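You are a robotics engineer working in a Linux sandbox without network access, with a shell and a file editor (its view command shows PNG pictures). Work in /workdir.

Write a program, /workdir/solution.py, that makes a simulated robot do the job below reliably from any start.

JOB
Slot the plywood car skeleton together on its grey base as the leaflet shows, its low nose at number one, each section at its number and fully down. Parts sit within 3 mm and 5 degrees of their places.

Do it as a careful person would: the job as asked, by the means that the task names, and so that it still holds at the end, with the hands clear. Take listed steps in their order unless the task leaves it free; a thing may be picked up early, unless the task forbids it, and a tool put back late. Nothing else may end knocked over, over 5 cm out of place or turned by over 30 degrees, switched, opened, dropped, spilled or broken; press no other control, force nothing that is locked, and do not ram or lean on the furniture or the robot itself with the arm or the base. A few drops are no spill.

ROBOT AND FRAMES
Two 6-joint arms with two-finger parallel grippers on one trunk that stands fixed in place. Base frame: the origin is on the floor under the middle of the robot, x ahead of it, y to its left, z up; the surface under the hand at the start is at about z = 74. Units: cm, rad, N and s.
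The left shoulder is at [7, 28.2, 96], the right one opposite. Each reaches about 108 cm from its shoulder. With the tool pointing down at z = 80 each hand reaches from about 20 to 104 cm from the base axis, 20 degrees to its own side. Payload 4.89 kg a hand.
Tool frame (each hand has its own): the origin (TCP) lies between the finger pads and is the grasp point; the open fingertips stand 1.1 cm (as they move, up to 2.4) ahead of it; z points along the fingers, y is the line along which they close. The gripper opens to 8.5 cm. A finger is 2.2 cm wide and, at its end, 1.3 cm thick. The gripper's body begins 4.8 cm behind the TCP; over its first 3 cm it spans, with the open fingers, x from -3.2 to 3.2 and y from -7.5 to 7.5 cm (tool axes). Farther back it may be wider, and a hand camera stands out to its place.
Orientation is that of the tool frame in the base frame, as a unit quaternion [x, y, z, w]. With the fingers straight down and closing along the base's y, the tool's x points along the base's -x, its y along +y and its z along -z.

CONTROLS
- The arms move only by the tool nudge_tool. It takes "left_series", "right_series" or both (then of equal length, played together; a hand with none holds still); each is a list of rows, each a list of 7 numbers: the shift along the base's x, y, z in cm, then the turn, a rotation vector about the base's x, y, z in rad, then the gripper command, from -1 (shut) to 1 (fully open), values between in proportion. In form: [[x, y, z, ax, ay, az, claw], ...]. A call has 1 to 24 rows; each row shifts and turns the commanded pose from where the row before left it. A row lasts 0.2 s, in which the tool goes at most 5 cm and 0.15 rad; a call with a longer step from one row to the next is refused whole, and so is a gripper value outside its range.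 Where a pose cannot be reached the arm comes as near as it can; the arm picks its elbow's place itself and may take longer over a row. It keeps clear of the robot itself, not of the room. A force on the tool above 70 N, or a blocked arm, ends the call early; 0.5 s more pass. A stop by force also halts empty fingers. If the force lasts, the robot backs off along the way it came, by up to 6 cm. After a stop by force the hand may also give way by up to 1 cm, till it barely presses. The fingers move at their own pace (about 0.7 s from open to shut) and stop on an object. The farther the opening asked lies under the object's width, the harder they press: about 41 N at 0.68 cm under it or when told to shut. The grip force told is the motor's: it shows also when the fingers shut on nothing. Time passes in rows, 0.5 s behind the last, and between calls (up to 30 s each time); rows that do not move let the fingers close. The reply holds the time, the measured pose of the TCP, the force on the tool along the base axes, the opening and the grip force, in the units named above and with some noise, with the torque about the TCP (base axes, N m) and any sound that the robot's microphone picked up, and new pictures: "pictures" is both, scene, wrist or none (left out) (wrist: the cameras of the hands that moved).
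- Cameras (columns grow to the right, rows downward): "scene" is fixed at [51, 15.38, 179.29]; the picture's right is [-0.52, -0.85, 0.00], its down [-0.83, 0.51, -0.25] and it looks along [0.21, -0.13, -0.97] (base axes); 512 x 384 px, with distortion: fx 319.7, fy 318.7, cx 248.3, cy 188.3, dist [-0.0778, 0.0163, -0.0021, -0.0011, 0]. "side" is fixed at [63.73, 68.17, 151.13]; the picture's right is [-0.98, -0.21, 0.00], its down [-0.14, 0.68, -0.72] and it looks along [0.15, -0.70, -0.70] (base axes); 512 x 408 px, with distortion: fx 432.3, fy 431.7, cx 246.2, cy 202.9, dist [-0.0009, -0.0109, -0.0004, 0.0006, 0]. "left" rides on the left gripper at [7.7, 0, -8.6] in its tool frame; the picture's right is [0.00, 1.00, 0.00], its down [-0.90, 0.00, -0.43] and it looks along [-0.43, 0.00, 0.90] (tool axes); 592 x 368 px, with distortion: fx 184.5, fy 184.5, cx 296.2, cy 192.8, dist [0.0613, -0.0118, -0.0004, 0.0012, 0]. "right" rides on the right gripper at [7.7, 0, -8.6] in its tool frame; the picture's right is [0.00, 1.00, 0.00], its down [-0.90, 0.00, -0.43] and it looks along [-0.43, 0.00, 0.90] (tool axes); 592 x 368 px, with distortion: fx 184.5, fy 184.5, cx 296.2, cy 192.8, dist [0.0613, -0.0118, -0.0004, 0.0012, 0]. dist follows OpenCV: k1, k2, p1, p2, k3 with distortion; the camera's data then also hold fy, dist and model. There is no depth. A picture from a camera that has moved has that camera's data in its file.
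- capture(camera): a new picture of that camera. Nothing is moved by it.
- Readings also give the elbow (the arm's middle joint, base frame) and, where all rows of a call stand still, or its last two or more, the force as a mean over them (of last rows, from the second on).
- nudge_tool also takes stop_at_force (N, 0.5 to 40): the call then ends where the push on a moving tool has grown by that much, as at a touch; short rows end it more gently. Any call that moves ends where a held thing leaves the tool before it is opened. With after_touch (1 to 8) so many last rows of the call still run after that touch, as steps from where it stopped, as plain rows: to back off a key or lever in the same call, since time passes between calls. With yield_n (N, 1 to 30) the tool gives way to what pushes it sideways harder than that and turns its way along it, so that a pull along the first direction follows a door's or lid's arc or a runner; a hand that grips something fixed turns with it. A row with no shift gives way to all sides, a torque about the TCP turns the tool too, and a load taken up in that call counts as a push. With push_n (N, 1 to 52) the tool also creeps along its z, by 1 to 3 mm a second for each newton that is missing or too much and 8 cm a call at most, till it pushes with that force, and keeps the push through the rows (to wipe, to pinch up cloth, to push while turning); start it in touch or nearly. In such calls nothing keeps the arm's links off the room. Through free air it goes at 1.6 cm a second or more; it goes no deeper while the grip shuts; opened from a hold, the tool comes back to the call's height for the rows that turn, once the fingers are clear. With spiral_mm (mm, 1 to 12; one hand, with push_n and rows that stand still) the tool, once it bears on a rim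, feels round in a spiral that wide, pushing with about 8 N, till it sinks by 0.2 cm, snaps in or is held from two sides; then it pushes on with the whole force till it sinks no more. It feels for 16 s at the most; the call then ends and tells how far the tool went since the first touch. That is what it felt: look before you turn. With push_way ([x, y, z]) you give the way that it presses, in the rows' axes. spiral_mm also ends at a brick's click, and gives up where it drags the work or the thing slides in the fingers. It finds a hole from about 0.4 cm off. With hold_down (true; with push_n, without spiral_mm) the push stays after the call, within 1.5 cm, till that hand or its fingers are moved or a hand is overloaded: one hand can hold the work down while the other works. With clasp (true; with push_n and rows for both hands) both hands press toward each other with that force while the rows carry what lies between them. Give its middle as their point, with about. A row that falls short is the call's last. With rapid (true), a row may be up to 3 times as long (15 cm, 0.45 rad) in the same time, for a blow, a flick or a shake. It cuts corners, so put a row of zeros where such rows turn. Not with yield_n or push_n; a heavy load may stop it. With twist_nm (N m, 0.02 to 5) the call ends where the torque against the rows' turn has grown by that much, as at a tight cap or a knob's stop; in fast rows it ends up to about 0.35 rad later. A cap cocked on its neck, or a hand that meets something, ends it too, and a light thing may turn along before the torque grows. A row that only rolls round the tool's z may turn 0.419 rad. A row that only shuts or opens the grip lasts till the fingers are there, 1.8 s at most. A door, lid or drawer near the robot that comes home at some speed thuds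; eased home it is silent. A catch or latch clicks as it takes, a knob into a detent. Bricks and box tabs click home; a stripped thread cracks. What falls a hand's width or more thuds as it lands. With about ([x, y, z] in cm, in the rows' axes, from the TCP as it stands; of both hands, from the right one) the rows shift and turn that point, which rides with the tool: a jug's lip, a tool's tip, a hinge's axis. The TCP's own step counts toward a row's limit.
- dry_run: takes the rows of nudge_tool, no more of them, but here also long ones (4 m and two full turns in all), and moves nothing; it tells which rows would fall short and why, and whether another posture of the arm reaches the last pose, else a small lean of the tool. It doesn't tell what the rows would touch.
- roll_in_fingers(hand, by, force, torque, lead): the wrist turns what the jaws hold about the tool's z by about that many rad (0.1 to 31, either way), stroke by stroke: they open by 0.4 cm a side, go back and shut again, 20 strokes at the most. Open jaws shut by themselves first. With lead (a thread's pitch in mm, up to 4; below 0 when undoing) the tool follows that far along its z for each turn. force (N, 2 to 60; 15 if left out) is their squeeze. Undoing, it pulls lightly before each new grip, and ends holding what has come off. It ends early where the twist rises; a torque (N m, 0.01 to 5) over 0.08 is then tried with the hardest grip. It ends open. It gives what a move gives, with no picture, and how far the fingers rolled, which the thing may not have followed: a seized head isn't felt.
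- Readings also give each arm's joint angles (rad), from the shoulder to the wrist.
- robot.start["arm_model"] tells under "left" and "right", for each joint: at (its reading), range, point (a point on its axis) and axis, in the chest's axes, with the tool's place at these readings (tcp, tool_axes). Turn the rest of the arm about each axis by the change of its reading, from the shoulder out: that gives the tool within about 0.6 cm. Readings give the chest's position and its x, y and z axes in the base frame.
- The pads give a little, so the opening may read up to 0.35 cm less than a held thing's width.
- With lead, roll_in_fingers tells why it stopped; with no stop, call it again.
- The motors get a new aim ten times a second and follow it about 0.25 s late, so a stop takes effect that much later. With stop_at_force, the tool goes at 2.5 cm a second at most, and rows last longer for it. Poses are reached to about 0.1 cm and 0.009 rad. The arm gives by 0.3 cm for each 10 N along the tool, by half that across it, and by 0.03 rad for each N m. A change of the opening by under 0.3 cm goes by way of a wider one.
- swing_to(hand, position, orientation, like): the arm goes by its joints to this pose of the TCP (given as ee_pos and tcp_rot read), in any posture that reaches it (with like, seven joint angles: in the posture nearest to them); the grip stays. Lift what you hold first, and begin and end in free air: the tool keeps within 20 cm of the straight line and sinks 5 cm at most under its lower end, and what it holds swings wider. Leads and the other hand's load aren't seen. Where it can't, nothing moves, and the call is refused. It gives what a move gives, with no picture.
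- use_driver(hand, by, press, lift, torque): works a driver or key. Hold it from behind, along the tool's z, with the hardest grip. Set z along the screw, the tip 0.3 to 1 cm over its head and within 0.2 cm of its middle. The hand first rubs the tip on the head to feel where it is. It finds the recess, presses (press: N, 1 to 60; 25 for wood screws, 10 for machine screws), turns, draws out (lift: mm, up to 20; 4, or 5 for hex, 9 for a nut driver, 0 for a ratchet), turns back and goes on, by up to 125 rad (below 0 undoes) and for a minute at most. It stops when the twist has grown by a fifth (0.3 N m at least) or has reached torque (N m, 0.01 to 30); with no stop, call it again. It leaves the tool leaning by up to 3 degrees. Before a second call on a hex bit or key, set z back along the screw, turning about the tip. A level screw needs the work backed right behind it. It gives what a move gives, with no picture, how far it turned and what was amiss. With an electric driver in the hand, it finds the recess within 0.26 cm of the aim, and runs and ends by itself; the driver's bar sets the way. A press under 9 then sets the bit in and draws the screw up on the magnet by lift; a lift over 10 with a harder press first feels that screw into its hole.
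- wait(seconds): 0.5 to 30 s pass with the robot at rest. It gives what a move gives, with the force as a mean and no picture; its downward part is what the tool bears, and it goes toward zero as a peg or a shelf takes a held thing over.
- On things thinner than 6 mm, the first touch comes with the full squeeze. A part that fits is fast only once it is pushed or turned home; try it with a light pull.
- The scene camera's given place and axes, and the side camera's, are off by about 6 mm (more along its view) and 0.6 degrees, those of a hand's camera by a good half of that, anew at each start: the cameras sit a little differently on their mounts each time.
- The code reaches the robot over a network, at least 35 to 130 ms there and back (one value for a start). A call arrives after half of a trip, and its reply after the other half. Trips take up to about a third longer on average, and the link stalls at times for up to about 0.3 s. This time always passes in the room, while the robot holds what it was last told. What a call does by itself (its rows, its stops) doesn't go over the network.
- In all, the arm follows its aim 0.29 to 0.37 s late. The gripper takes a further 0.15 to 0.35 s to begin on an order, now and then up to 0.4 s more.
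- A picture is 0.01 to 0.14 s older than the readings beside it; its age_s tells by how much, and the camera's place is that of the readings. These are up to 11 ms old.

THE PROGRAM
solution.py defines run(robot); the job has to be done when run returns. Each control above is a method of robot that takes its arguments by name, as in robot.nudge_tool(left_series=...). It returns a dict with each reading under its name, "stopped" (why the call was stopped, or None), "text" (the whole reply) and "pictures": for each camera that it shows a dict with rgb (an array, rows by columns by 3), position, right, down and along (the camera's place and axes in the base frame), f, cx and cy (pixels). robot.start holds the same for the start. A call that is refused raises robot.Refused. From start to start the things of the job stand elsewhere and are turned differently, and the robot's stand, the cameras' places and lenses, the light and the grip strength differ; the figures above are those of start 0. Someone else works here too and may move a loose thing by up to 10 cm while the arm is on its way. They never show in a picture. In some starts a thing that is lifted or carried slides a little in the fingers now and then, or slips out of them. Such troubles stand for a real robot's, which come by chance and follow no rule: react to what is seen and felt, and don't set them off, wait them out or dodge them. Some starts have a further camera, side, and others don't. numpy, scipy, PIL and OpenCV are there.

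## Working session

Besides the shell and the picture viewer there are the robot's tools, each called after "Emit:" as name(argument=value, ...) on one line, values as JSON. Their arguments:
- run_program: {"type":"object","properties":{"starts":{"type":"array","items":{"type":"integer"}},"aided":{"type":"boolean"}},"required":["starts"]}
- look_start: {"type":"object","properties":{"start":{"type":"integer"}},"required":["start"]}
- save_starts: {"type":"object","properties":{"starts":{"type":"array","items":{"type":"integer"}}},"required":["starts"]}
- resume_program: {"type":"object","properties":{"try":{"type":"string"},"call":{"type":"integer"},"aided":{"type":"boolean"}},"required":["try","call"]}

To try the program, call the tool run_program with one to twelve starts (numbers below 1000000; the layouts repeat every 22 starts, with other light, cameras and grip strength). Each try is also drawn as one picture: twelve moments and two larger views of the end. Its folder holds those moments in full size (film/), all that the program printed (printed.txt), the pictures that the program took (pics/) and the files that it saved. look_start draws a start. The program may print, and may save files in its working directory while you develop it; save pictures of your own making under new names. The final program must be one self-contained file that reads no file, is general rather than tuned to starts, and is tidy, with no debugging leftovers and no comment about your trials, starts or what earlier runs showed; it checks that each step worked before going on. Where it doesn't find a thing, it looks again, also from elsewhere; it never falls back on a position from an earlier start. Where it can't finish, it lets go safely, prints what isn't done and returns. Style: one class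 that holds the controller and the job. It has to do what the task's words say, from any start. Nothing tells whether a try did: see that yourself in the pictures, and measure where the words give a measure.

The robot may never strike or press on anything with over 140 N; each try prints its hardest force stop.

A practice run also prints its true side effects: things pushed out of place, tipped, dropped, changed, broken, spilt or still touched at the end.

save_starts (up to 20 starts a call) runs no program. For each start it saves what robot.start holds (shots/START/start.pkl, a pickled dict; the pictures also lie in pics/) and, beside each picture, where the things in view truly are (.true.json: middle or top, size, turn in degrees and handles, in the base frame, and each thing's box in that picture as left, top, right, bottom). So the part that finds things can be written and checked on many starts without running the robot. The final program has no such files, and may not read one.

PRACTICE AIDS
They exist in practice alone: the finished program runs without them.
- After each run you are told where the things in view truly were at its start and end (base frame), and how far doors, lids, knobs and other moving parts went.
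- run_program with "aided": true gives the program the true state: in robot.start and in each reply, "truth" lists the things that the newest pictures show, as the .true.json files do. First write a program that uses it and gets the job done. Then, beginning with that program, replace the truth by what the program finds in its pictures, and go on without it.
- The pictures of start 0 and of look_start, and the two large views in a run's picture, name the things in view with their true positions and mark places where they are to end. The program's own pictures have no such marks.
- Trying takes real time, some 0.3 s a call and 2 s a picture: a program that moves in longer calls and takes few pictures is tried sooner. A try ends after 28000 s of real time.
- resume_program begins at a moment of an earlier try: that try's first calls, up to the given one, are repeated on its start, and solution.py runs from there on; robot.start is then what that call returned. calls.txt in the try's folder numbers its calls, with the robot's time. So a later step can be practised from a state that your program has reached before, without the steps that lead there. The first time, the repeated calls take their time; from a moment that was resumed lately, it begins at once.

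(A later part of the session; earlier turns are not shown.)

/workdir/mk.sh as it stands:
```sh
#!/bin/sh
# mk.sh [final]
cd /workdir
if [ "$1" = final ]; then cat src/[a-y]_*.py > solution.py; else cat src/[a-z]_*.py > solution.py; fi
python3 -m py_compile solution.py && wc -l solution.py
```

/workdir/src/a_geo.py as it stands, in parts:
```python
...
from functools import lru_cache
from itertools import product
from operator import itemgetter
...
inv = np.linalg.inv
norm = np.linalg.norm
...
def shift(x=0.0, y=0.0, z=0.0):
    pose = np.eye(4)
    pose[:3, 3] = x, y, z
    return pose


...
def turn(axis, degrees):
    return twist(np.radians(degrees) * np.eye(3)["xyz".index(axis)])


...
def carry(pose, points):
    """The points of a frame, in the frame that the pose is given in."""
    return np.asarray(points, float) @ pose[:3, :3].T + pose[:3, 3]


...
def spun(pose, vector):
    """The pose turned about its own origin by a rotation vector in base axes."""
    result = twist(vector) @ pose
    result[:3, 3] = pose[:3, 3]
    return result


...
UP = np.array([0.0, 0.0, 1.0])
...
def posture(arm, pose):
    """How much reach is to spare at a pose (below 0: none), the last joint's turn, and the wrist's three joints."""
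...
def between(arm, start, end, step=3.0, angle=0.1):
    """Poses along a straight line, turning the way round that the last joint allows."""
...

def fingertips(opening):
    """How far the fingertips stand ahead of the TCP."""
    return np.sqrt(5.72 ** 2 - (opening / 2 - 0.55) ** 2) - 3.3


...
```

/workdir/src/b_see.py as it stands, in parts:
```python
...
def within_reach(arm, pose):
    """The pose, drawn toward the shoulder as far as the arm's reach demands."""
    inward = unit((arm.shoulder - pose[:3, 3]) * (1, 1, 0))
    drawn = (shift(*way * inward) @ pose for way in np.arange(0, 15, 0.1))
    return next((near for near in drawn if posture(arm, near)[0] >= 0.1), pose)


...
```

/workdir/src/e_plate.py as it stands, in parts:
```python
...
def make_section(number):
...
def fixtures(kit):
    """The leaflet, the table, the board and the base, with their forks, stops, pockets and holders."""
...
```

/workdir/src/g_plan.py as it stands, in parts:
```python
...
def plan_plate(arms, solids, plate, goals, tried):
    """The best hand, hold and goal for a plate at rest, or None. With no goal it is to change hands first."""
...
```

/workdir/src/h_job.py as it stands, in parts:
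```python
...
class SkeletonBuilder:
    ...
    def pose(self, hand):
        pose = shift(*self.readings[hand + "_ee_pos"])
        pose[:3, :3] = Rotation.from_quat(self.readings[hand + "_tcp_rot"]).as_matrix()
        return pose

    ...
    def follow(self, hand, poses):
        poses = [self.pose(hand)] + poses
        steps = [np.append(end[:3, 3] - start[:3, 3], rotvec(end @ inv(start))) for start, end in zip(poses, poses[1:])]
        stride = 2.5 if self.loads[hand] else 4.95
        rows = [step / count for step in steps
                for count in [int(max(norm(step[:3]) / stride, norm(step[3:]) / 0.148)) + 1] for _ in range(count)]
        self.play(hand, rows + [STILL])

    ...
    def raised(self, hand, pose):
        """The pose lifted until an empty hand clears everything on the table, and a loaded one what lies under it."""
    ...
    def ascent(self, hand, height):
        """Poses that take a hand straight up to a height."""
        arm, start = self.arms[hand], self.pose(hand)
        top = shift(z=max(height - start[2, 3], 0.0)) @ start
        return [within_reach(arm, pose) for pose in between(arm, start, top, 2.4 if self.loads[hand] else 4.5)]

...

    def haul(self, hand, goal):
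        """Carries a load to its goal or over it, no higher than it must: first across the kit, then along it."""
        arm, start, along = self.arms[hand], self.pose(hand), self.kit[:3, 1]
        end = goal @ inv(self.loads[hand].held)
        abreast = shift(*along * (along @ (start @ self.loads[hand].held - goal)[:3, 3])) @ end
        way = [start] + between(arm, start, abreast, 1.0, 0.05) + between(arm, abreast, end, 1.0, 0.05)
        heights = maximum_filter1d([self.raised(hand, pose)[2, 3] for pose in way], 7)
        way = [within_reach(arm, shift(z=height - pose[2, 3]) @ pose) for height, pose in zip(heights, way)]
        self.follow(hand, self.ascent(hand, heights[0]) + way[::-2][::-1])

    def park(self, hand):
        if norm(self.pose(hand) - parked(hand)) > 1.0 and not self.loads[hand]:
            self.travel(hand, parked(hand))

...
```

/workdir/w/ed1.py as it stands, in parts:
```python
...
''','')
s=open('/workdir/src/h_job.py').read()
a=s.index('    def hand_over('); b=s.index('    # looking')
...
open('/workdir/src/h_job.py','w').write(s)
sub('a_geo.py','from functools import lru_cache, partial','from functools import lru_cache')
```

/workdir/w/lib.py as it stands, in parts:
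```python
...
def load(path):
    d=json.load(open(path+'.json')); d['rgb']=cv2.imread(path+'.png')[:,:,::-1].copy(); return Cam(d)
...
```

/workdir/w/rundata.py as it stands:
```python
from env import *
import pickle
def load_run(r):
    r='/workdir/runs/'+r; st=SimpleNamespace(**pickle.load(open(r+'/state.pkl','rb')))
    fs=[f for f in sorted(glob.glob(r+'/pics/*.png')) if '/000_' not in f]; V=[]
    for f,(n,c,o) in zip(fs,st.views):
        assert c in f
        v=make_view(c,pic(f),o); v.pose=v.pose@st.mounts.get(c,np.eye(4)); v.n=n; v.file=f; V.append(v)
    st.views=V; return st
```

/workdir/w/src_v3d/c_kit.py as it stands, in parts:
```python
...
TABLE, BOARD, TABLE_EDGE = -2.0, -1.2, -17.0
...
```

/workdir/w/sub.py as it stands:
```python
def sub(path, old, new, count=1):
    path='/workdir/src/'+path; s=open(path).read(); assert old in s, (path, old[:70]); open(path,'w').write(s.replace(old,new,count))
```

```bash
cd /workdir && cat src/b_see.py
```

```text
def gripper_boxes(opening):
    """The hand as boxes in the tool frame, each as two opposite corners; the first ten are the fingers."""
    tip, pad = fingertips(opening), opening / 2
    knuckle = np.interp(opening, (2.0, 5.0), (-0.3, -2.2))
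    finger = [((-1.1, pad, tip - 3.8), (1.1, pad + 0.7, tip)),
              ((-1.1, pad + 0.7, tip - 3.8), (1.1, pad + 1.3, tip - 0.6)),
              ((-1.5, pad + 0.7, -4.8), (1.5, pad + 3.65, knuckle)),
              ((-2.0, pad + 0.7, -4.8), (2.0, pad + 3.65, knuckle - 1.5)),
              ((-2.0, 5.7, -7.7), (2.0, 7.5, -3.6))]
    body = [((-2.0, -5.7, -7.7), (2.0, 5.7, -4.8)), ((-5.0, -1.5, -13.0), (-2.7, 1.5, -7.2)),
            ((-4.2, -4.5, -17.0), (4.2, 4.5, -7.7)), ((5.4, -2.6, -12.0), (10.2, 2.6, -7.0)),
            ((-5.5, -5.5, -29.0), (5.5, 5.5, -17.0))]
    return np.concatenate([finger, np.multiply(finger, (1, -1, 1)), body])


@lru_cache
def gripper_points(opening):
    """Points that outline the hand, and the extra room that each should have."""
    points, room = [], []
    for index, box in enumerate(gripper_boxes(opening)):
        spacing, sides, extra = (0.45, 2, 0.0) if index < 10 else (1.6, 1, 0.5)
        grid = np.array(list(product(*(np.linspace(a, b, int(abs(b - a) / spacing) + 2) for a, b in box.T))))
        points.append(grid[np.isclose(grid[:, None], box).any(1).sum(1) >= sides])
        room += [extra] * len(points[-1])
    return np.concatenate(points), np.array(room)


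def hand_cloud(pose, opening):
    """The hand at a pose as a cloud of balls: rows of a centre and a radius."""
    points, room = gripper_points(round(opening, 1))
    return np.c_[carry(pose, points), room]


def arm_cloud(arm, pose, opening):
    """The hand with its wrist and half of its forearm, as a cloud of balls."""
    outer, middle, inner = posture(arm, pose)[2]
    bulge = np.sqrt(max(arm.length ** 2 - inner @ inner, 0.0)) * unit(np.cross(np.cross(inner, UP), inner))
    links = np.linspace([outer, middle, inner], [middle, inner, (3 * inner + bulge) / 4], 5).reshape(-1, 3)
    return np.r_[hand_cloud(pose, opening), np.c_[arm.shoulder + links, np.full(len(links), ARM_RADIUS)]]


def outline_cloud(thing, pose):
    return np.c_[carry(pose, thing.points), np.zeros(len(thing.points))]


def within_reach(arm, pose):
    """The pose, drawn toward the shoulder as far as the arm's reach demands."""
    inward = unit((arm.shoulder - pose[:3, 3]) * (1, 1, 0))
    drawn = (shift(*way * inward) @ pose for way in np.arange(0, 15, 0.1))
    return next((near for near in drawn if posture(arm, near)[0] >= 0.1), pose)


# ------------------------------------------------------------------ pictures

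FAR = 1000.0


def make_view(camera, picture, opening=None):
    """A picture with its camera; for a hand's camera the fingers are masked out."""
    pose = shift(*picture["position"])
    axes = np.transpose([picture["right"], picture["down"], picture["along"]])
    pose[:3, :3] = Rotation.from_matrix(axes).as_matrix()
    view = SimpleNamespace(
        camera=camera, pose=pose, image=picture["rgb"].astype(np.float32),
        focal=np.array([picture["f"], picture.get("fy", picture["f"])]),
        centre=np.array([picture["cx"], picture["cy"]]), dist=picture.get("dist", np.zeros(5)))
    free = np.zeros(view.image.shape[:2], np.uint8)
    free[2:-2, 2:-2] = 1
    if opening is not None:
        lens = shift(*CAMERA_PLACE) @ turn("y", -CAMERA_SLANT) @ turn("z", 90)
        for box in gripper_boxes(opening)[:11]:
            corners = carry(inv(lens), list(product(*box.T)))
            cv2.fillConvexPoly(free, cv2.convexHull(pixels(view, corners).astype(np.int32)), 0)
        free = cv2.erode(free, np.ones((9, 9), np.uint8))
    view.free, view.depth = free.astype(np.float32), np.full(free.shape, FAR, np.float32)
    return view


def pixels(view, points):
    """Where points given in the camera's frame show in its picture."""
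    flat = points[..., :2] / np.maximum(points[..., 2:], 0.45 * norm(points[..., :2], axis=-1, keepdims=True) + 1e-6)
    x, y = flat[..., 0], flat[..., 1]
    k1, k2, p1, p2, k3 = view.dist
    r2 = x * x + y * y
    gain = 1 + r2 * (k1 + r2 * (k2 + r2 * k3))
    bent = np.stack([x * gain + 2 * p1 * x * y + p2 * (r2 + 2 * x * x),
                     y * gain + 2 * p2 * x * y + p1 * (r2 + 2 * y * y)], -1)
    return bent * view.focal + view.centre


def sample(image, places, border=cv2.BORDER_CONSTANT):
    """The image's values at pixel places, which may come in any shape."""
    flat = places.reshape(-1, 2).astype(np.float32)
    table = np.resize(flat, (len(flat) // 1024 + 1, 1024, 2))
    values = cv2.remap(image, table, None, cv2.INTER_LINEAR, borderMode=border)
    return values.reshape((-1,) + image.shape[2:])[:len(flat)].reshape(places.shape[:-1] + image.shape[2:])


def in_sight(view, places, ranges):
    """Whether nothing known covers what lies at these pixel places and ranges."""
    return (sample(view.free, places) > 0.9) & (sample(view.depth, places) > ranges - 0.6)


def look_up(view, points):
    """The colours that a view shows at places in the base frame, and whether it shows them."""
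    local = carry(inv(view.pose), points)
    places = pixels(view, local)
    return sample(view.image, places), in_sight(view, places, norm(local, axis=-1))


def depth_map(view, points, spread):
    """For each pixel, the range of the nearest of the points that show within a square around it."""
    local = carry(inv(view.pose), np.reshape(points, (-1, 3)))
    columns, rows = np.round(pixels(view, local)).astype(int).T + 1
    depth = np.full(np.add(view.free.shape, 2), FAR, np.float32)
    np.minimum.at(depth, (rows.clip(0, depth.shape[0] - 1), columns.clip(0, depth.shape[1] - 1)), norm(local, axis=1))
    return cv2.erode(depth[1:-1, 1:-1], np.ones((spread, spread)))


def veiled(view, plates):
    """The view with the plates standing in the way of what lies behind them."""
    faces = [carry(plate.pose, plate.face) for plate in plates] + [np.zeros((0, 3))]
    return altered(view, depth=depth_map(view, np.concatenate(faces), 5))


def lattice(xs, ys, z=0.0):
    return np.stack(np.meshgrid(xs, ys, [z], indexing="ij"), -1)[:, :, 0].astype(float)


def circle(count):
    angles = np.arange(count) * 2 * np.pi / count
    return np.stack([np.cos(angles), np.sin(angles), 0 * angles], -1)


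def chroma(colours):
    return colours - np.mean(colours, axis=-1, keepdims=True)


def edge_points(points, along, outward, step=(0, 0, 0)):
    """Points of an outline with its direction, its outside and the colour step met going out.

    A step of zero stands for any change of colour.
    """
    return np.stack(np.broadcast_arrays(points, along, outward, unit(np.asarray(step, float))), 1)


def find_edges(view, seen_as, edges, reach):
    """Looks across each point of an outline for the edge; seen_as is its frame in the camera's."""
    points, along, outward, step = edges.transpose(1, 0, 2)
    local = carry(seen_as, points)
    places = pixels(view, local)
    normals = unit(pixels(view, carry(seen_as, points + 0.01 * along)) - places)[:, ::-1] * (1, -1)
    outside = pixels(view, carry(seen_as, points + 0.01 * outward)) - places
    normals *= np.sign(np.sum(normals * outside, 1, keepdims=True))
    span = np.maximum(reach * view.focal[0] / np.maximum(local[:, 2:], 1.0), 1.5)
    offsets = np.arange(-np.ceil(span.max()) - 1, np.ceil(span.max()) + 1.1, 0.5)
    line = places[:, None] + normals[:, None] * offsets[:, None]
    rise = sample(view.image, line + normals[:, None]) - sample(view.image, line - normals[:, None])
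    strength = np.where(step.any(1)[:, None], np.einsum("nsc,nc->ns", rise, step), norm(rise, axis=2))
    peak = (strength >= np.roll(strength, 1, 1)) & (strength >= np.roll(strength, -1, 1))
    rank = peak * strength * (np.abs(offsets) <= span) * (1 - 0.4 * (offsets / span) ** 2)
    best, rows = np.clip(rank.argmax(1), 2, len(offsets) - 3), np.arange(len(points))
    before, top, after = (strength[rows, best + k] for k in (-2, 0, 2))
    offset = offsets[best] + np.clip(0.5 * (after - before) / np.maximum(2 * top - before - after, 1e-3), -0.5, 0.5)
    shown = (in_sight(view, line, norm(local, axis=1, keepdims=True)) | (np.abs(offsets) > span + 1)).all(1)
    light = np.clip(sample(view.image, places).mean(1) / 100, 0.4, 1.0)
    weight = shown * np.clip((rank[rows, best] / light - 4) / 16, 0, 1)
    return SimpleNamespace(points=points, places=places + normals * offset[:, None], normals=normals,
                           weight=weight, shown=shown, span=span[:, 0])


def fit_edges(views, outline, placing, spread, reaches):
    """Fits parameters so that an outline lies on the edges in the views.

    placing(params, view) is the outline's frame in that camera's, outline(eye) gives the
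    edges seen from a place in that frame, spread is how far each parameter may be off.
    Returns the parameters and, for each view, the share of the shown outline that fits.
    """
    params, spread = np.zeros(len(spread)), np.asarray(spread, float)
    for reach in reaches:
        frames = [placing(params, view) for view in views]
        found = [find_edges(view, frame, outline(inv(frame)[:3, 3]), reach) for view, frame in zip(views, frames)]

        def misses(values):
            return [np.sum((pixels(view, carry(placing(values, view), edge.points)) - edge.places) * edge.normals, 1)
                    for view, edge in zip(views, found)]

        weight = np.concatenate([edge.weight for edge in found])
        scale = np.concatenate([0.25 * edge.span for edge in found])
        miss = np.concatenate(misses(params))
        slopes = np.transpose([np.concatenate(misses(params + change)) - miss
                               for change in 0.01 * np.diag(spread)]) / 0.01
        change = np.zeros(len(spread))
        for loose in (4, 2, 1.5, 1, 1, 1):
            trust = weight / (1 + ((miss + slopes @ change) / (loose * scale)) ** 2) ** 2
            change = -np.linalg.solve((slopes.T * trust) @ slopes + np.eye(len(spread)),
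                                      (slopes.T * trust) @ miss + params / spread)
        params = params + change * spread
    shares = [np.sum((edge.weight > 0.3) & (np.abs(miss) < 0.7)) / max(edge.shown.sum(), 0.3 * len(miss), 1)
              for edge, miss in zip(found, misses(params))]
    return params, np.array(shares)


def mean_of_best(shares, count):
    return np.sort(shares)[-count:].mean()


def nudged(values):
    """The pose made of three shifts and a rotation vector."""
    return shift(*values[:3]) @ twist(values[3:6])


def fit_pose(views, outline, guess, spread, reaches, height=0.0):
    """The pose near a guess that fits an outline to the views, and the share of it that fits in each.

    spread is how far the guess may be off along and about its own axes, taken at a height over its origin.
    """
    free = np.eye(6)[np.flatnonzero(spread)]

    def pose(params):
        return guess @ shift(z=height) @ nudged(params @ free) @ shift(z=-height)

    params, shares = fit_edges(views, outline, lambda params, view: inv(view.pose) @ pose(params), free @ spread, reaches)
    return pose(params), shares
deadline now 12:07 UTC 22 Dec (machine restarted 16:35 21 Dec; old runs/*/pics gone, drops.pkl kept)
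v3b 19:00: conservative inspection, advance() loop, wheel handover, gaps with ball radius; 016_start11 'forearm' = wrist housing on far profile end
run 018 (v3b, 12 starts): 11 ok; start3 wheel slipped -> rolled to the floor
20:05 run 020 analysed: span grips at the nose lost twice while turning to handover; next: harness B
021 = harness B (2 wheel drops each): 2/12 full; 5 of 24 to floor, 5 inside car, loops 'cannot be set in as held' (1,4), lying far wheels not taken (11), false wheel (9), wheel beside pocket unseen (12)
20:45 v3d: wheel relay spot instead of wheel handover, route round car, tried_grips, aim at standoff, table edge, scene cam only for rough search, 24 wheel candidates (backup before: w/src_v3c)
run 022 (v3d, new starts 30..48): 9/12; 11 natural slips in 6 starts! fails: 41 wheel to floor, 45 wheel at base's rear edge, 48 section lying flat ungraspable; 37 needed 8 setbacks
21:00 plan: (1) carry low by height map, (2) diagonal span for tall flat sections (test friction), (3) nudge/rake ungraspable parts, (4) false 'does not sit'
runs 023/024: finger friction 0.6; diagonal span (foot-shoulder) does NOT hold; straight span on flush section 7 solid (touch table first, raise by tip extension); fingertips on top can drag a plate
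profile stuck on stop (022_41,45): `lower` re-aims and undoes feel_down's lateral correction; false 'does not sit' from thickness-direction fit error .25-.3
```

```bash
cd /workdir/w && python3 - <<'E'
from sub import sub
s=open('/workdir/src/h_job.py').read()
a=s.index('    def haul(self'); b=s.index('    def park(self')
new='''    def haul(self, hand, goal):
        """Carries a load to its goal or over it, no higher than it must: first across the kit, then along it."""
        arm, held, start, along = self.arms[hand], self.loads[hand].held, self.pose(hand), self.kit[:3, 1]
        end = goal @ inv(held)
        across = (shift(*along * (along @ ((start - pose) @ held)[:3, 3])) @ pose for pose in between(arm, start, end, 1.0, 0.05))
        way = [start, *takewhile(lambda pose: abs(posture(arm, pose)[1]) < arm.roll - 0.13, across)]
        way += between(arm, way[-1], end, 1.0, 0.05)
        needed = maximum_filter1d([self.raised(hand, pose)[2, 3] for pose in way], 7)
        heights = np.minimum(np.maximum.accumulate(needed), np.maximum.accumulate(needed[::-1])[::-1])
        way = [within_reach(arm, shift(z=height - pose[2, 3]) @ pose) for height, pose in zip(heights, way)]
        self.follow(hand, self.ascent(hand, heights[0]) + way[::-2][::-1])

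'''
open('/workdir/src/h_job.py','w').write(s[:a]+new+s[b:])
sub('a_geo.py','from itertools import product','from itertools import product, takewhile')
E
python3 -c "
from rundata import *
st=SimpleNamespace(**pickle.load(open('/workdir/runs/022_start35/state.pkl','rb'))); print(st.arms)"; python3 t_h1.py
```

```text
{'left': namespace(shoulder=array([ 5.98, 42.  , 96.01]), offset=np.float64(-13.399636999999998), length=np.float64(81.70032243587895), wrist=np.float64(9.993700000000002), tool=np.float64(24.203003925168307), roll=3.05433, branch=np.float64(-1.0)), 'right': namespace(shoulder=array([  5.98, -42.  ,  96.01]), offset=np.float64(13.396808), length=np.float64(81.69357541058902), wrist=np.float64(10.001960999999998), tool=np.float64(24.209009682980597), roll=3.05433, branch=np.float64(-1.0))}
a left 0.9 1.0s
    8 15,-1,3.4 12,-1,3.4 9,-1,3.4 5,-1,4.6 4,-1,4.6
b left 2.5 1.1s
    14 21,-1,3.4 19,-1,3.4 15,-1,3.4 11,-1,3.4 7,-1,13.7 3,-1,13.7 -1,-1,4.6 -2,-1,4.6
wheel left 9 [ 0. -0. -1.]
    37 -6,-23,1.6 -5,-23,1.6 -3,-23,1.6 -2,-23,1.6 -1,-23,1.6 -0,-22,3.2 1,-21,4.4 1,-20,5.9 2,-20,7.3 2,-19,8.1 3,-17,9.0 5,-15,9.3 7,-13,6.5 7,-9,3.4 7,-5,3.4 7,-1,3.4 7,3,3.4 7,7,3.2 7,10,2.8 7,10,2.8
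wheel right 5 [-0.3  0.  -0.9]
    42 22,-26,1.6 21,-26,1.6 20,-26,1.6 20,-26,1.6 19,-26,1.6 18,-26,1.6 17,-26,1.6 16,-26,1.6 15,-26,1.6 14,-26,1.6 13,-26,1.6 12,-26,1.6 11,-26,1.6 11,-26,1.6 10,-26,1.6 9,-26,1.6 8,-26,1.6 7,-24,1.6 7,-20,1.7 7,-16,2.4 7,-12,2.8 7,-10,2.8
wheel right 26 [ 0. -0. -1.]
    51 19,-35,0.8 18,-35,0.8 16,-35,0.8 14,-35,0.8 12,-35,0.8 11,-35,0.8 9,-35,0.8 7,-35,1.4 5,-35,1.4 3,-35,1.4 1,-35,1.4 -1,-35,1.4 -3,-35,1.4 -4,-35,1.4 -5,-33,1.4 -5,-29,1.6 -5,-25,1.6 -5,-21,1.7 -5,-17,2.4 -5,-13,2.9 -5,-9,3.6 -5,-5,3.9 -5,-1,3.9 -5,3,3.9 -5,7,3.4 -5,10,2.8 -5,10,2.8
wheel right 13 [ 0.6 -0.  -0.8]
    42 4,-36,1.5 3,-36,1.3 3,-36,0.9 2,-36,0.6 1,-36,0.3 1,-36,0.1 0,-36,-0.1 -1,-36,-0.2 -1,-36,-0.2 -2,-36,-0.3 -3,-36,-0.3 -3,-36,-0.2 -4,-36,-0.1 -5,-36,-0.1 -5,-36,0.0 -5,-32,1.2 -5,-28,1.6 -5,-24,1.6 -5,-20,1.7 -5,-16,2.4 -5,-12,2.8 -5,-10,2.8
section 1 left 0.0 1.0s
    27 -2,29,2.9 -2,29,4.2 -2,29,4.2 -1,29,10.1 -1,29,10.3 -1,29,10.3 -0,29,10.3 0,29,10.3 1,29,10.3 1,28,10.3 1,24,10.3 1,20,8.5 1,16,8.5 1,13,8.5 1,13,8.5
section 2 left 0.0 1.0s
    28 7,29,3.2 7,29,3.2 6,29,10.1 5,29,10.3 4,29,10.3 3,29,10.3 3,29,10.3 2,29,10.3 1,29,10.3 1,26,10.3 1,22,10.1 1,18,9.6 1,14,9.6 1,10,9.6 1,8,9.6
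section 3 left 0.0 0.9s
    28 21,29,2.4 19,29,11.1 17,29,11.1 14,29,11.4 12,29,11.4 9,29,11.4 7,29,11.4 4,29,11.4 4,25,11.4 3,21,11.4 3,18,11.4 2,14,11.4 2,10,11.4 1,6,12.1 1,4,12.1
section 4 left 0.0 1.1s
    30 12,29,2.4 11,29,2.4 9,29,2.4 8,29,9.6 7,29,10.3 5,29,10.3 4,29,10.3 3,29,10.3 2,25,10.3 2,21,10.3 2,17,10.3 2,14,10.3 2,10,11.0 1,6,12.9 1,2,13.3 1,0,13.3
section 5 left 0.4 1.2s
    37 16,29,2.4 15,29,2.4 14,29,2.4 12,29,2.4 10,29,2.4 9,29,10.3 7,29,10.3 5,29,10.3 4,29,10.3 2,29,10.3 1,27,10.3 1,23,10.3 1,19,10.3 1,15,10.3 1,11,10.3 1,8,12.5 1,4,13.8 1,-0,13.8 1,-4,13.4 1,-4,13.4
section 6 left 0.4 1.6s
    40 2,29,2.4 2,29,2.4 2,29,2.4 2,29,2.4 2,29,2.4 2,29,2.4 2,29,2.4 1,29,2.4 1,29,2.4 1,29,2.4 1,29,2.4 1,25,2.4 1,21,4.6 1,17,8.0 1,13,9.1 1,9,10.8 1,5,12.7 1,1,13.8 1,-2,13.8 1,-6,13.5 1,-8,12.9
section 7 left 3.5 7.6s
    47 -7,29,2.8 -7,29,2.7 -6,29,2.3 -5,29,1.8 -5,30,1.8 -4,30,1.9 -4,30,1.8 -3,30,2.1 -2,30,2.3 -2,30,2.4 -1,29,2.6 -1,29,2.9 -0,29,3.4 0,28,3.7 0,24,3.9 0,20,6.5 0,16,8.7 1,12,9.7 1,8,12.4 1,4,13.6 1,-0,13.7 1,-4,13.8 1,-9,13.4 1,-13,12.3 1,-13,12.3
0.6252098083496094
a left 1.3 1.4s
    8 15,-1,3.4 12,-1,3.4 9,-1,3.4 5,-1,4.6 4,-1,4.6
b left 2.9 1.2s
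    14 21,-1,3.4 19,-1,3.4 15,-1,3.4 11,-1,3.4 7,-1,13.7 3,-1,13.7 -1,-1,4.6 -2,-1,4.6
wheel left 9 [ 0. -0. -1.]
    37 -6,-23,1.6 -5,-23,1.6 -3,-23,1.6 -2,-23,1.6 -1,-23,1.6 1,-23,1.8 2,-23,2.1 3,-23,3.6 4,-22,4.6 4,-21,6.4 5,-19,8.0 6,-16,8.0 7,-13,3.4 7,-9,3.4 7,-5,3.4 7,-1,3.4 7,3,3.4 7,7,3.2 7,10,2.8 7,10,2.8
wheel right 27 [-0.   0.2 -1. ]
    46 19,-35,0.8 19,-35,0.8 18,-35,0.9 17,-35,0.9 17,-35,0.9 16,-35,0.9 15,-35,0.9 15,-35,0.9 14,-35,0.9 13,-35,0.9 13,-35,0.9 12,-35,0.8 11,-35,0.8 10,-35,0.8 10,-35,0.8 9,-35,0.8 8,-35,0.8 8,-32,0.8 8,-28,0.8 8,-24,0.8 8,-20,1.7 8,-16,2.8 7,-12,2.8 7,-10,2.8
wheel right 13 [ 0.6 -0.  -0.8]
    52 4,-36,1.5 3,-36,1.2 2,-36,0.8 2,-36,0.5 1,-36,0.2 1,-36,0.1 -0,-36,-0.1 -1,-36,-0.2 -1,-36,-0.3 -2,-36,-0.3 -3,-36,-0.3 -3,-36,-0.2 -4,-36,-0.1 -5,-36,-0.0 -5,-35,0.3 -5,-31,1.6 -5,-27,1.6 -5,-23,1.6 -5,-19,1.7 -5,-15,2.8 -5,-11,2.8 -5,-7,2.8 -5,-3,2.8 -5,1,2.8 -5,5,2.8 -5,9,2.8 -5,10,2.8
wheel right 21 [ 0.5 -0.  -0.9]
    26 22,-26,1.6 20,-26,1.6 17,-26,1.6 13,-26,1.6 10,-26,1.6 7,-26,1.6 3,-26,1.6 -0,-26,1.6 -4,-26,1.6 -5,-24,1.6 -5,-20,1.7 -5,-16,2.4 -5,-12,2.8 -5,-10,2.8
section 1 left 0.0 1.0s
    27 -2,29,2.9 -2,29,4.2 -2,29,4.2 -1,29,10.1 -1,29,10.3 -1,29,10.3 -0,29,10.3 0,29,10.3 1,29,10.3 1,28,10.3 1,24,10.3 1,20,8.5 1,16,8.5 1,13,8.5 1,13,8.5
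section 2 left 0.0 0.9s
    28 7,29,3.2 7,29,3.2 6,29,10.1 5,29,10.3 4,29,10.3 3,29,10.3 3,29,10.3 2,29,10.3 1,29,10.3 1,26,10.3 1,22,10.1 1,18,9.6 1,14,9.6 1,10,9.6 1,8,9.6
section 3 left 9.4 2.1s
    30 20,29,2.4 18,29,11.1 17,29,11.1 14,29,11.4 12,29,11.4 9,29,11.4 7,29,11.4 4,29,11.4 2,29,11.4 1,26,11.4 1,22,11.4 1,18,11.4 1,14,11.4 1,10,11.4 1,6,12.1 1,4,12.1
section 4 left 0.0 0.8s
    33 12,29,2.4 11,29,2.4 10,29,2.4 8,29,7.5 7,29,10.3 6,29,10.3 4,29,10.3 3,29,10.3 2,29,10.3 1,27,10.3 1,23,10.3 1,19,10.3 1,15,10.3 1,12,10.3 1,8,12.5 1,4,13.1 1,0,13.3 1,0,13.3
section 5 left 0.4 1.0s
    37 16,29,2.4 15,29,2.4 14,29,2.4 12,29,2.4 10,29,2.4 9,29,10.3 7,29,10.3 5,29,10.3 4,29,10.3 2,29,10.3 1,27,10.3 1,23,10.3 1,19,10.3 1,15,10.3 1,11,10.3 1,8,12.5 1,4,13.8 1,-0,13.8 1,-4,13.4 1,-4,13.4
section 6 left 0.4 1.5s
    35 2,29,2.4 2,29,2.4 2,29,2.4 2,29,2.4 2,29,2.4 2,29,2.4 2,29,2.4 1,29,2.4 1,27,2.4 1,23,4.6 1,19,8.0 1,15,9.1 1,11,10.3 1,7,12.5 1,3,13.8 1,-1,13.8 1,-4,13.7 1,-8,12.9 1,-8,12.9
section 7 left 3.5 6.5s
    44 -7,29,2.8 -7,29,2.7 -6,29,2.3 -5,29,1.8 -5,30,1.8 -4,30,1.9 -4,30,1.8 -3,30,2.1 -2,30,2.3 -2,30,2.4 -1,29,2.6 -1,29,2.9 -0,26,3.1 -0,22,3.7 -0,18,7.7 0,14,9.0 0,10,10.4 0,6,12.6 1,2,13.6 1,-2,13.8 1,-6,13.7 1,-11,13.0 1,-13,12.4
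0.3703920841217041
```

```bash
cd /workdir/w && python3 - <<'E'
from sub import sub
s=open('/workdir/src/h_job.py').read()
a=s.index('    def haul(self'); b=s.index('    def park(self')
new='''    def haul(self, hand, goal):
        """Carries a load to its goal or over it, no higher than it must."""
        arm = self.arms[hand]
        way = dogleg(arm, self.pose(hand), self.loads[hand].held, goal, self.kit[:3, 1])
        needed = maximum_filter1d([self.raised(hand, pose)[2, 3] for pose in way], 9)
        heights = np.minimum(np.maximum.accumulate(needed), np.maximum.accumulate(needed[::-1])[::-1])
        way = [within_reach(arm, shift(z=height - pose[2, 3]) @ pose) for height, pose in zip(heights, way)]
        self.follow(hand, self.ascent(hand, heights[0]) + way[::-2][::-1])

'''
open('/workdir/src/h_job.py','w').write(s[:a]+new+s[b:])
sub('a_geo.py','from itertools import product, takewhile','from itertools import product')
sub('a_geo.py','def fingertips(opening):','''def dogleg(arm, start, held, goal, along):
    """Tool poses that take a load to its goal: it is turned and taken across a direction first, then along it."""
    def behind(pose):
        return along * (along @ ((start - pose) @ held)[:3, 3])

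    end = goal @ inv(held)
    way = [shift(*behind(pose)) @ pose for pose in [start] + between(arm, start, end, 1.0, 0.05)]
    way += [shift(*left) @ end for left in np.linspace(behind(end), 0, int(norm(behind(end))) + 2)[1:]]
    rolls, limit = np.unwrap([posture(arm, pose)[1] for pose in way]), arm.roll - 0.13
    return [spun(pose, excess * UP) for pose, excess in zip(way, rolls - np.clip(rolls, -limit, limit))][:-1] + [end]


def fingertips(opening):''')
E
python3 t_h1.py | cut -c1-260 | grep -A1 -E "wheel|section 3|section 7"
cat > t_sc.py <<'E'
from rundata import *
st=SimpleNamespace(**pickle.load(open('/workdir/runs/022_start35/state.pkl','rb')))
kit=shift(72,.5,76)
for sgn in (90,-90):
  for h in (0.2,0.6,0.8,1.0,1.3,1.8):
    p=make_section(4); p.pose=kit@shift(15,5,BOARD+h)@turn('z',20)@turn('x',sgn)
    sol=fixtures(kit)[:4]
    t=time.time(); pl=plan_plate(st.arms,sol,p,list(kit@p.seats),[])
    if pl is None: print(sgn,h,None,time.time()-t); continue
    pick=p.pose@pl.pick
    tips=[carry(inv(p.pose)@pick,(0,s*pl.gape/2,fingertips(pl.gape))) for s in (1,-1)]
    print(sgn,h,pl.hand,'cost %.1f'%pl.cost,'gape',pl.gape,'goal',pl.goal is not None,'toolz',pick[:3,2].round(2),'tips(plate)',np.round(tips,2).tolist(),'grip tip',carry(pl.grip,(0,0,fingertips(.4))).round(2),'%.1fs'%(time.time()-t))
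E
python3 t_sc.py
```

```text
wheel left 9 [ 0. -0. -1.]
    37 -6,-23,1.6 -5,-23,1.6 -3,-23,1.6 -2,-23,1.6 -1,-23,1.7 -0,-22,3.3 1,-21,4.4 1,-20,6.6 1,-20,7.4 2,-19,8.4 3,-17,9.3 5,-15,9.3 7,-13,9.3 7,-9,3.4 7,-5,3.4 7,-1,3.4 7,3,3.4 7,7,3.4 7,10,2.8 7,10,2.8
wheel right 5 [-0.3  0.  -0.9]
    42 22,-26,1.6 21,-26,1.6 20,-26,1.6 20,-26,1.6 19,-26,1.6 18,-26,1.6 17,-26,1.6 16,-26,1.6 15,-26,1.6 14,-26,1.6 13,-26,1.6 12,-26,1.6 11,-26,1.6 11,-26,1.6 10,-26,1.6 9,-26,1.6 8,-26,1.6 7,-24,1.6 7,-20,1.7 7,-16,2.8 7,-12,2.8 7,-10,2.8
wheel right 26 [ 0. -0. -1.]
    51 19,-35,0.8 18,-35,0.8 16,-35,0.8 14,-35,0.8 12,-35,0.8 11,-35,0.8 9,-35,1.4 7,-35,1.4 5,-35,1.4 3,-35,1.4 1,-35,1.4 -1,-35,1.4 -3,-35,1.4 -4,-35,1.4 -5,-33,1.4 -5,-29,1.6 -5,-25,1.6 -5,-21,1.7 -5,-17,2.4 -5,-13,3.1 -5,-9,3.7 -5,-5,3.9 -5,-1,3.9 -5,3,3.9
wheel right 13 [ 0.6 -0.  -0.8]
    42 4,-36,1.5 3,-36,1.3 3,-36,0.9 2,-36,0.6 1,-36,0.3 1,-36,0.1 0,-36,-0.1 -1,-36,-0.2 -1,-36,-0.2 -2,-36,-0.3 -3,-36,-0.3 -3,-36,-0.2 -4,-36,-0.1 -5,-36,-0.1 -5,-36,0.3 -5,-32,1.6 -5,-28,1.6 -5,-24,1.6 -5,-20,1.7 -5,-16,2.8 -5,-12,2.8 -5,-10,2.8
--
section 3 left 0.0 0.8s
    31 21,29,3.7 21,29,11.0 18,29,11.1 16,29,11.4 13,29,11.4 10,29,11.4 8,29,11.4 5,29,11.4 3,29,11.4 1,28,11.4 1,24,11.4 1,20,11.4 1,16,11.4 1,12,11.4 1,8,12.1 1,4,12.1 1,4,12.1
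--
section 7 left 3.5 11.0s
    51 -7,29,2.9 -7,29,2.7 -6,29,2.2 -5,29,1.7 -5,30,2.1 -4,30,1.9 -3,30,2.2 -3,30,2.1 -2,30,2.4 -2,30,2.5 -1,29,2.7 -1,29,3.0 -0,29,3.5 0,30,4.0 1,30,4.6 1,28,4.9 1,24,4.9 1,20,7.7 1,15,8.9 1,11,10.3 1,7,12.5 1,3,13.8 1,-1,13.8 1,-5,13.8 1,-9,13.5 1,-13,12.7 
--
wheel left 9 [ 0. -0. -1.]
    37 -6,-23,1.6 -5,-23,1.6 -3,-23,1.6 -2,-23,1.6 -1,-23,1.6 1,-23,1.9 2,-23,2.5 3,-23,3.7 4,-22,4.6 4,-21,7.3 5,-19,8.0 6,-16,8.0 7,-13,3.4 7,-9,3.4 7,-5,3.4 7,-1,3.4 7,3,3.4 7,7,3.4 7,10,2.8 7,10,2.8
wheel right 27 [-0.   0.2 -1. ]
    48 19,-35,0.8 18,-35,0.8 18,-35,0.9 17,-35,0.9 16,-35,0.9 16,-35,0.9 15,-35,0.9 14,-35,0.9 14,-35,0.9 13,-35,0.9 12,-35,0.9 12,-35,0.8 11,-35,0.8 10,-35,0.8 10,-35,0.8 9,-35,0.8 8,-35,0.8 8,-35,0.8 7,-32,0.8 7,-28,0.8 7,-24,1.1 7,-20,1.7 7,-16,2.8 7,-12,2.
wheel right 13 [ 0.6 -0.  -0.8]
    52 4,-36,1.5 3,-36,1.2 2,-36,0.8 2,-36,0.5 1,-36,0.3 1,-36,0.1 -0,-36,-0.1 -1,-36,-0.2 -1,-36,-0.2 -2,-36,-0.3 -3,-36,-0.3 -3,-36,-0.2 -4,-36,-0.1 -5,-36,-0.0 -5,-35,0.5 -5,-31,1.6 -5,-27,1.6 -5,-23,1.7 -5,-19,1.7 -5,-15,2.8 -5,-11,2.8 -5,-7,2.8 -5,-3,2.8 
wheel right 21 [ 0.5 -0.  -0.9]
    26 22,-26,1.6 20,-26,1.6 17,-26,1.6 13,-26,1.6 10,-26,1.6 7,-26,1.6 3,-26,1.6 -0,-26,1.6 -4,-26,1.6 -5,-24,1.6 -5,-20,1.7 -5,-16,2.8 -5,-12,2.8 -5,-10,2.8
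--
section 3 left 9.4 1.8s
    31 20,29,3.7 18,29,11.1 18,29,11.1 16,29,11.4 13,29,11.4 10,29,11.4 8,29,11.4 5,29,11.4 3,29,11.4 1,28,11.4 1,24,11.4 1,20,11.4 1,16,11.4 1,12,11.4 1,8,12.1 1,4,12.1 1,4,12.1
--
section 7 left 3.5 6.7s
    51 -7,29,2.9 -7,29,2.7 -6,29,2.2 -5,29,1.7 -5,30,2.1 -4,30,1.9 -3,30,2.2 -3,30,2.1 -2,30,2.4 -2,30,2.5 -1,29,2.7 -1,29,3.0 -0,30,3.5 0,30,4.0 0,31,4.6 1,29,4.9 1,25,4.9 1,21,7.5 1,16,8.9 1,12,10.1 1,8,12.5 1,3,13.8 1,-1,13.8 1,-5,13.8 1,-9,13.5 1,-13,12.7 
90 0.2 None 1.573594093322754
90 0.6 None 1.3131866455078125
90 0.8 None 1.0361337661743164
90 1.0 None 1.045454740524292
90 1.3 right cost 20.0 gape 5.2 goal True toolz [-0.22  0.6  -0.77] tips(plate) [[-1.5, 2.36, 6.15], [-1.5, -0.99, 10.14]] grip tip [-1.5   0.    9.33] 0.5s
90 1.8 right cost 19.4 gape 5.2 goal True toolz [ 0.16  0.8  -0.58] tips(plate) [[-0.0, 3.09, 6.66], [-0.0, -0.89, 10.01]] grip tip [0.16 0.   9.37] 0.5s
-90 0.2 None 1.4167943000793457
-90 0.6 None 1.5889678001403809
-90 0.8 None 1.4641962051391602
-90 1.0 None 1.4286680221557617
-90 1.3 left cost 20.0 gape 5.2 goal True toolz [ 0.22 -0.6  -0.77] tips(plate) [[1.5, 0.99, 10.14], [1.5, -2.36, 6.15]] grip tip [1.5  0.   9.33] 0.9s
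-90 1.8 left cost 16.7 gape 5.2 goal True toolz [ 0.26 -0.72 -0.64] tips(plate) [[1.5, -2.77, 6.28], [1.5, 1.21, 9.62]] grip tip [1.5  0.   8.83] 0.7s
```

```bash
cd /workdir && ./mk.sh
```

```text
1820 solution.py
```

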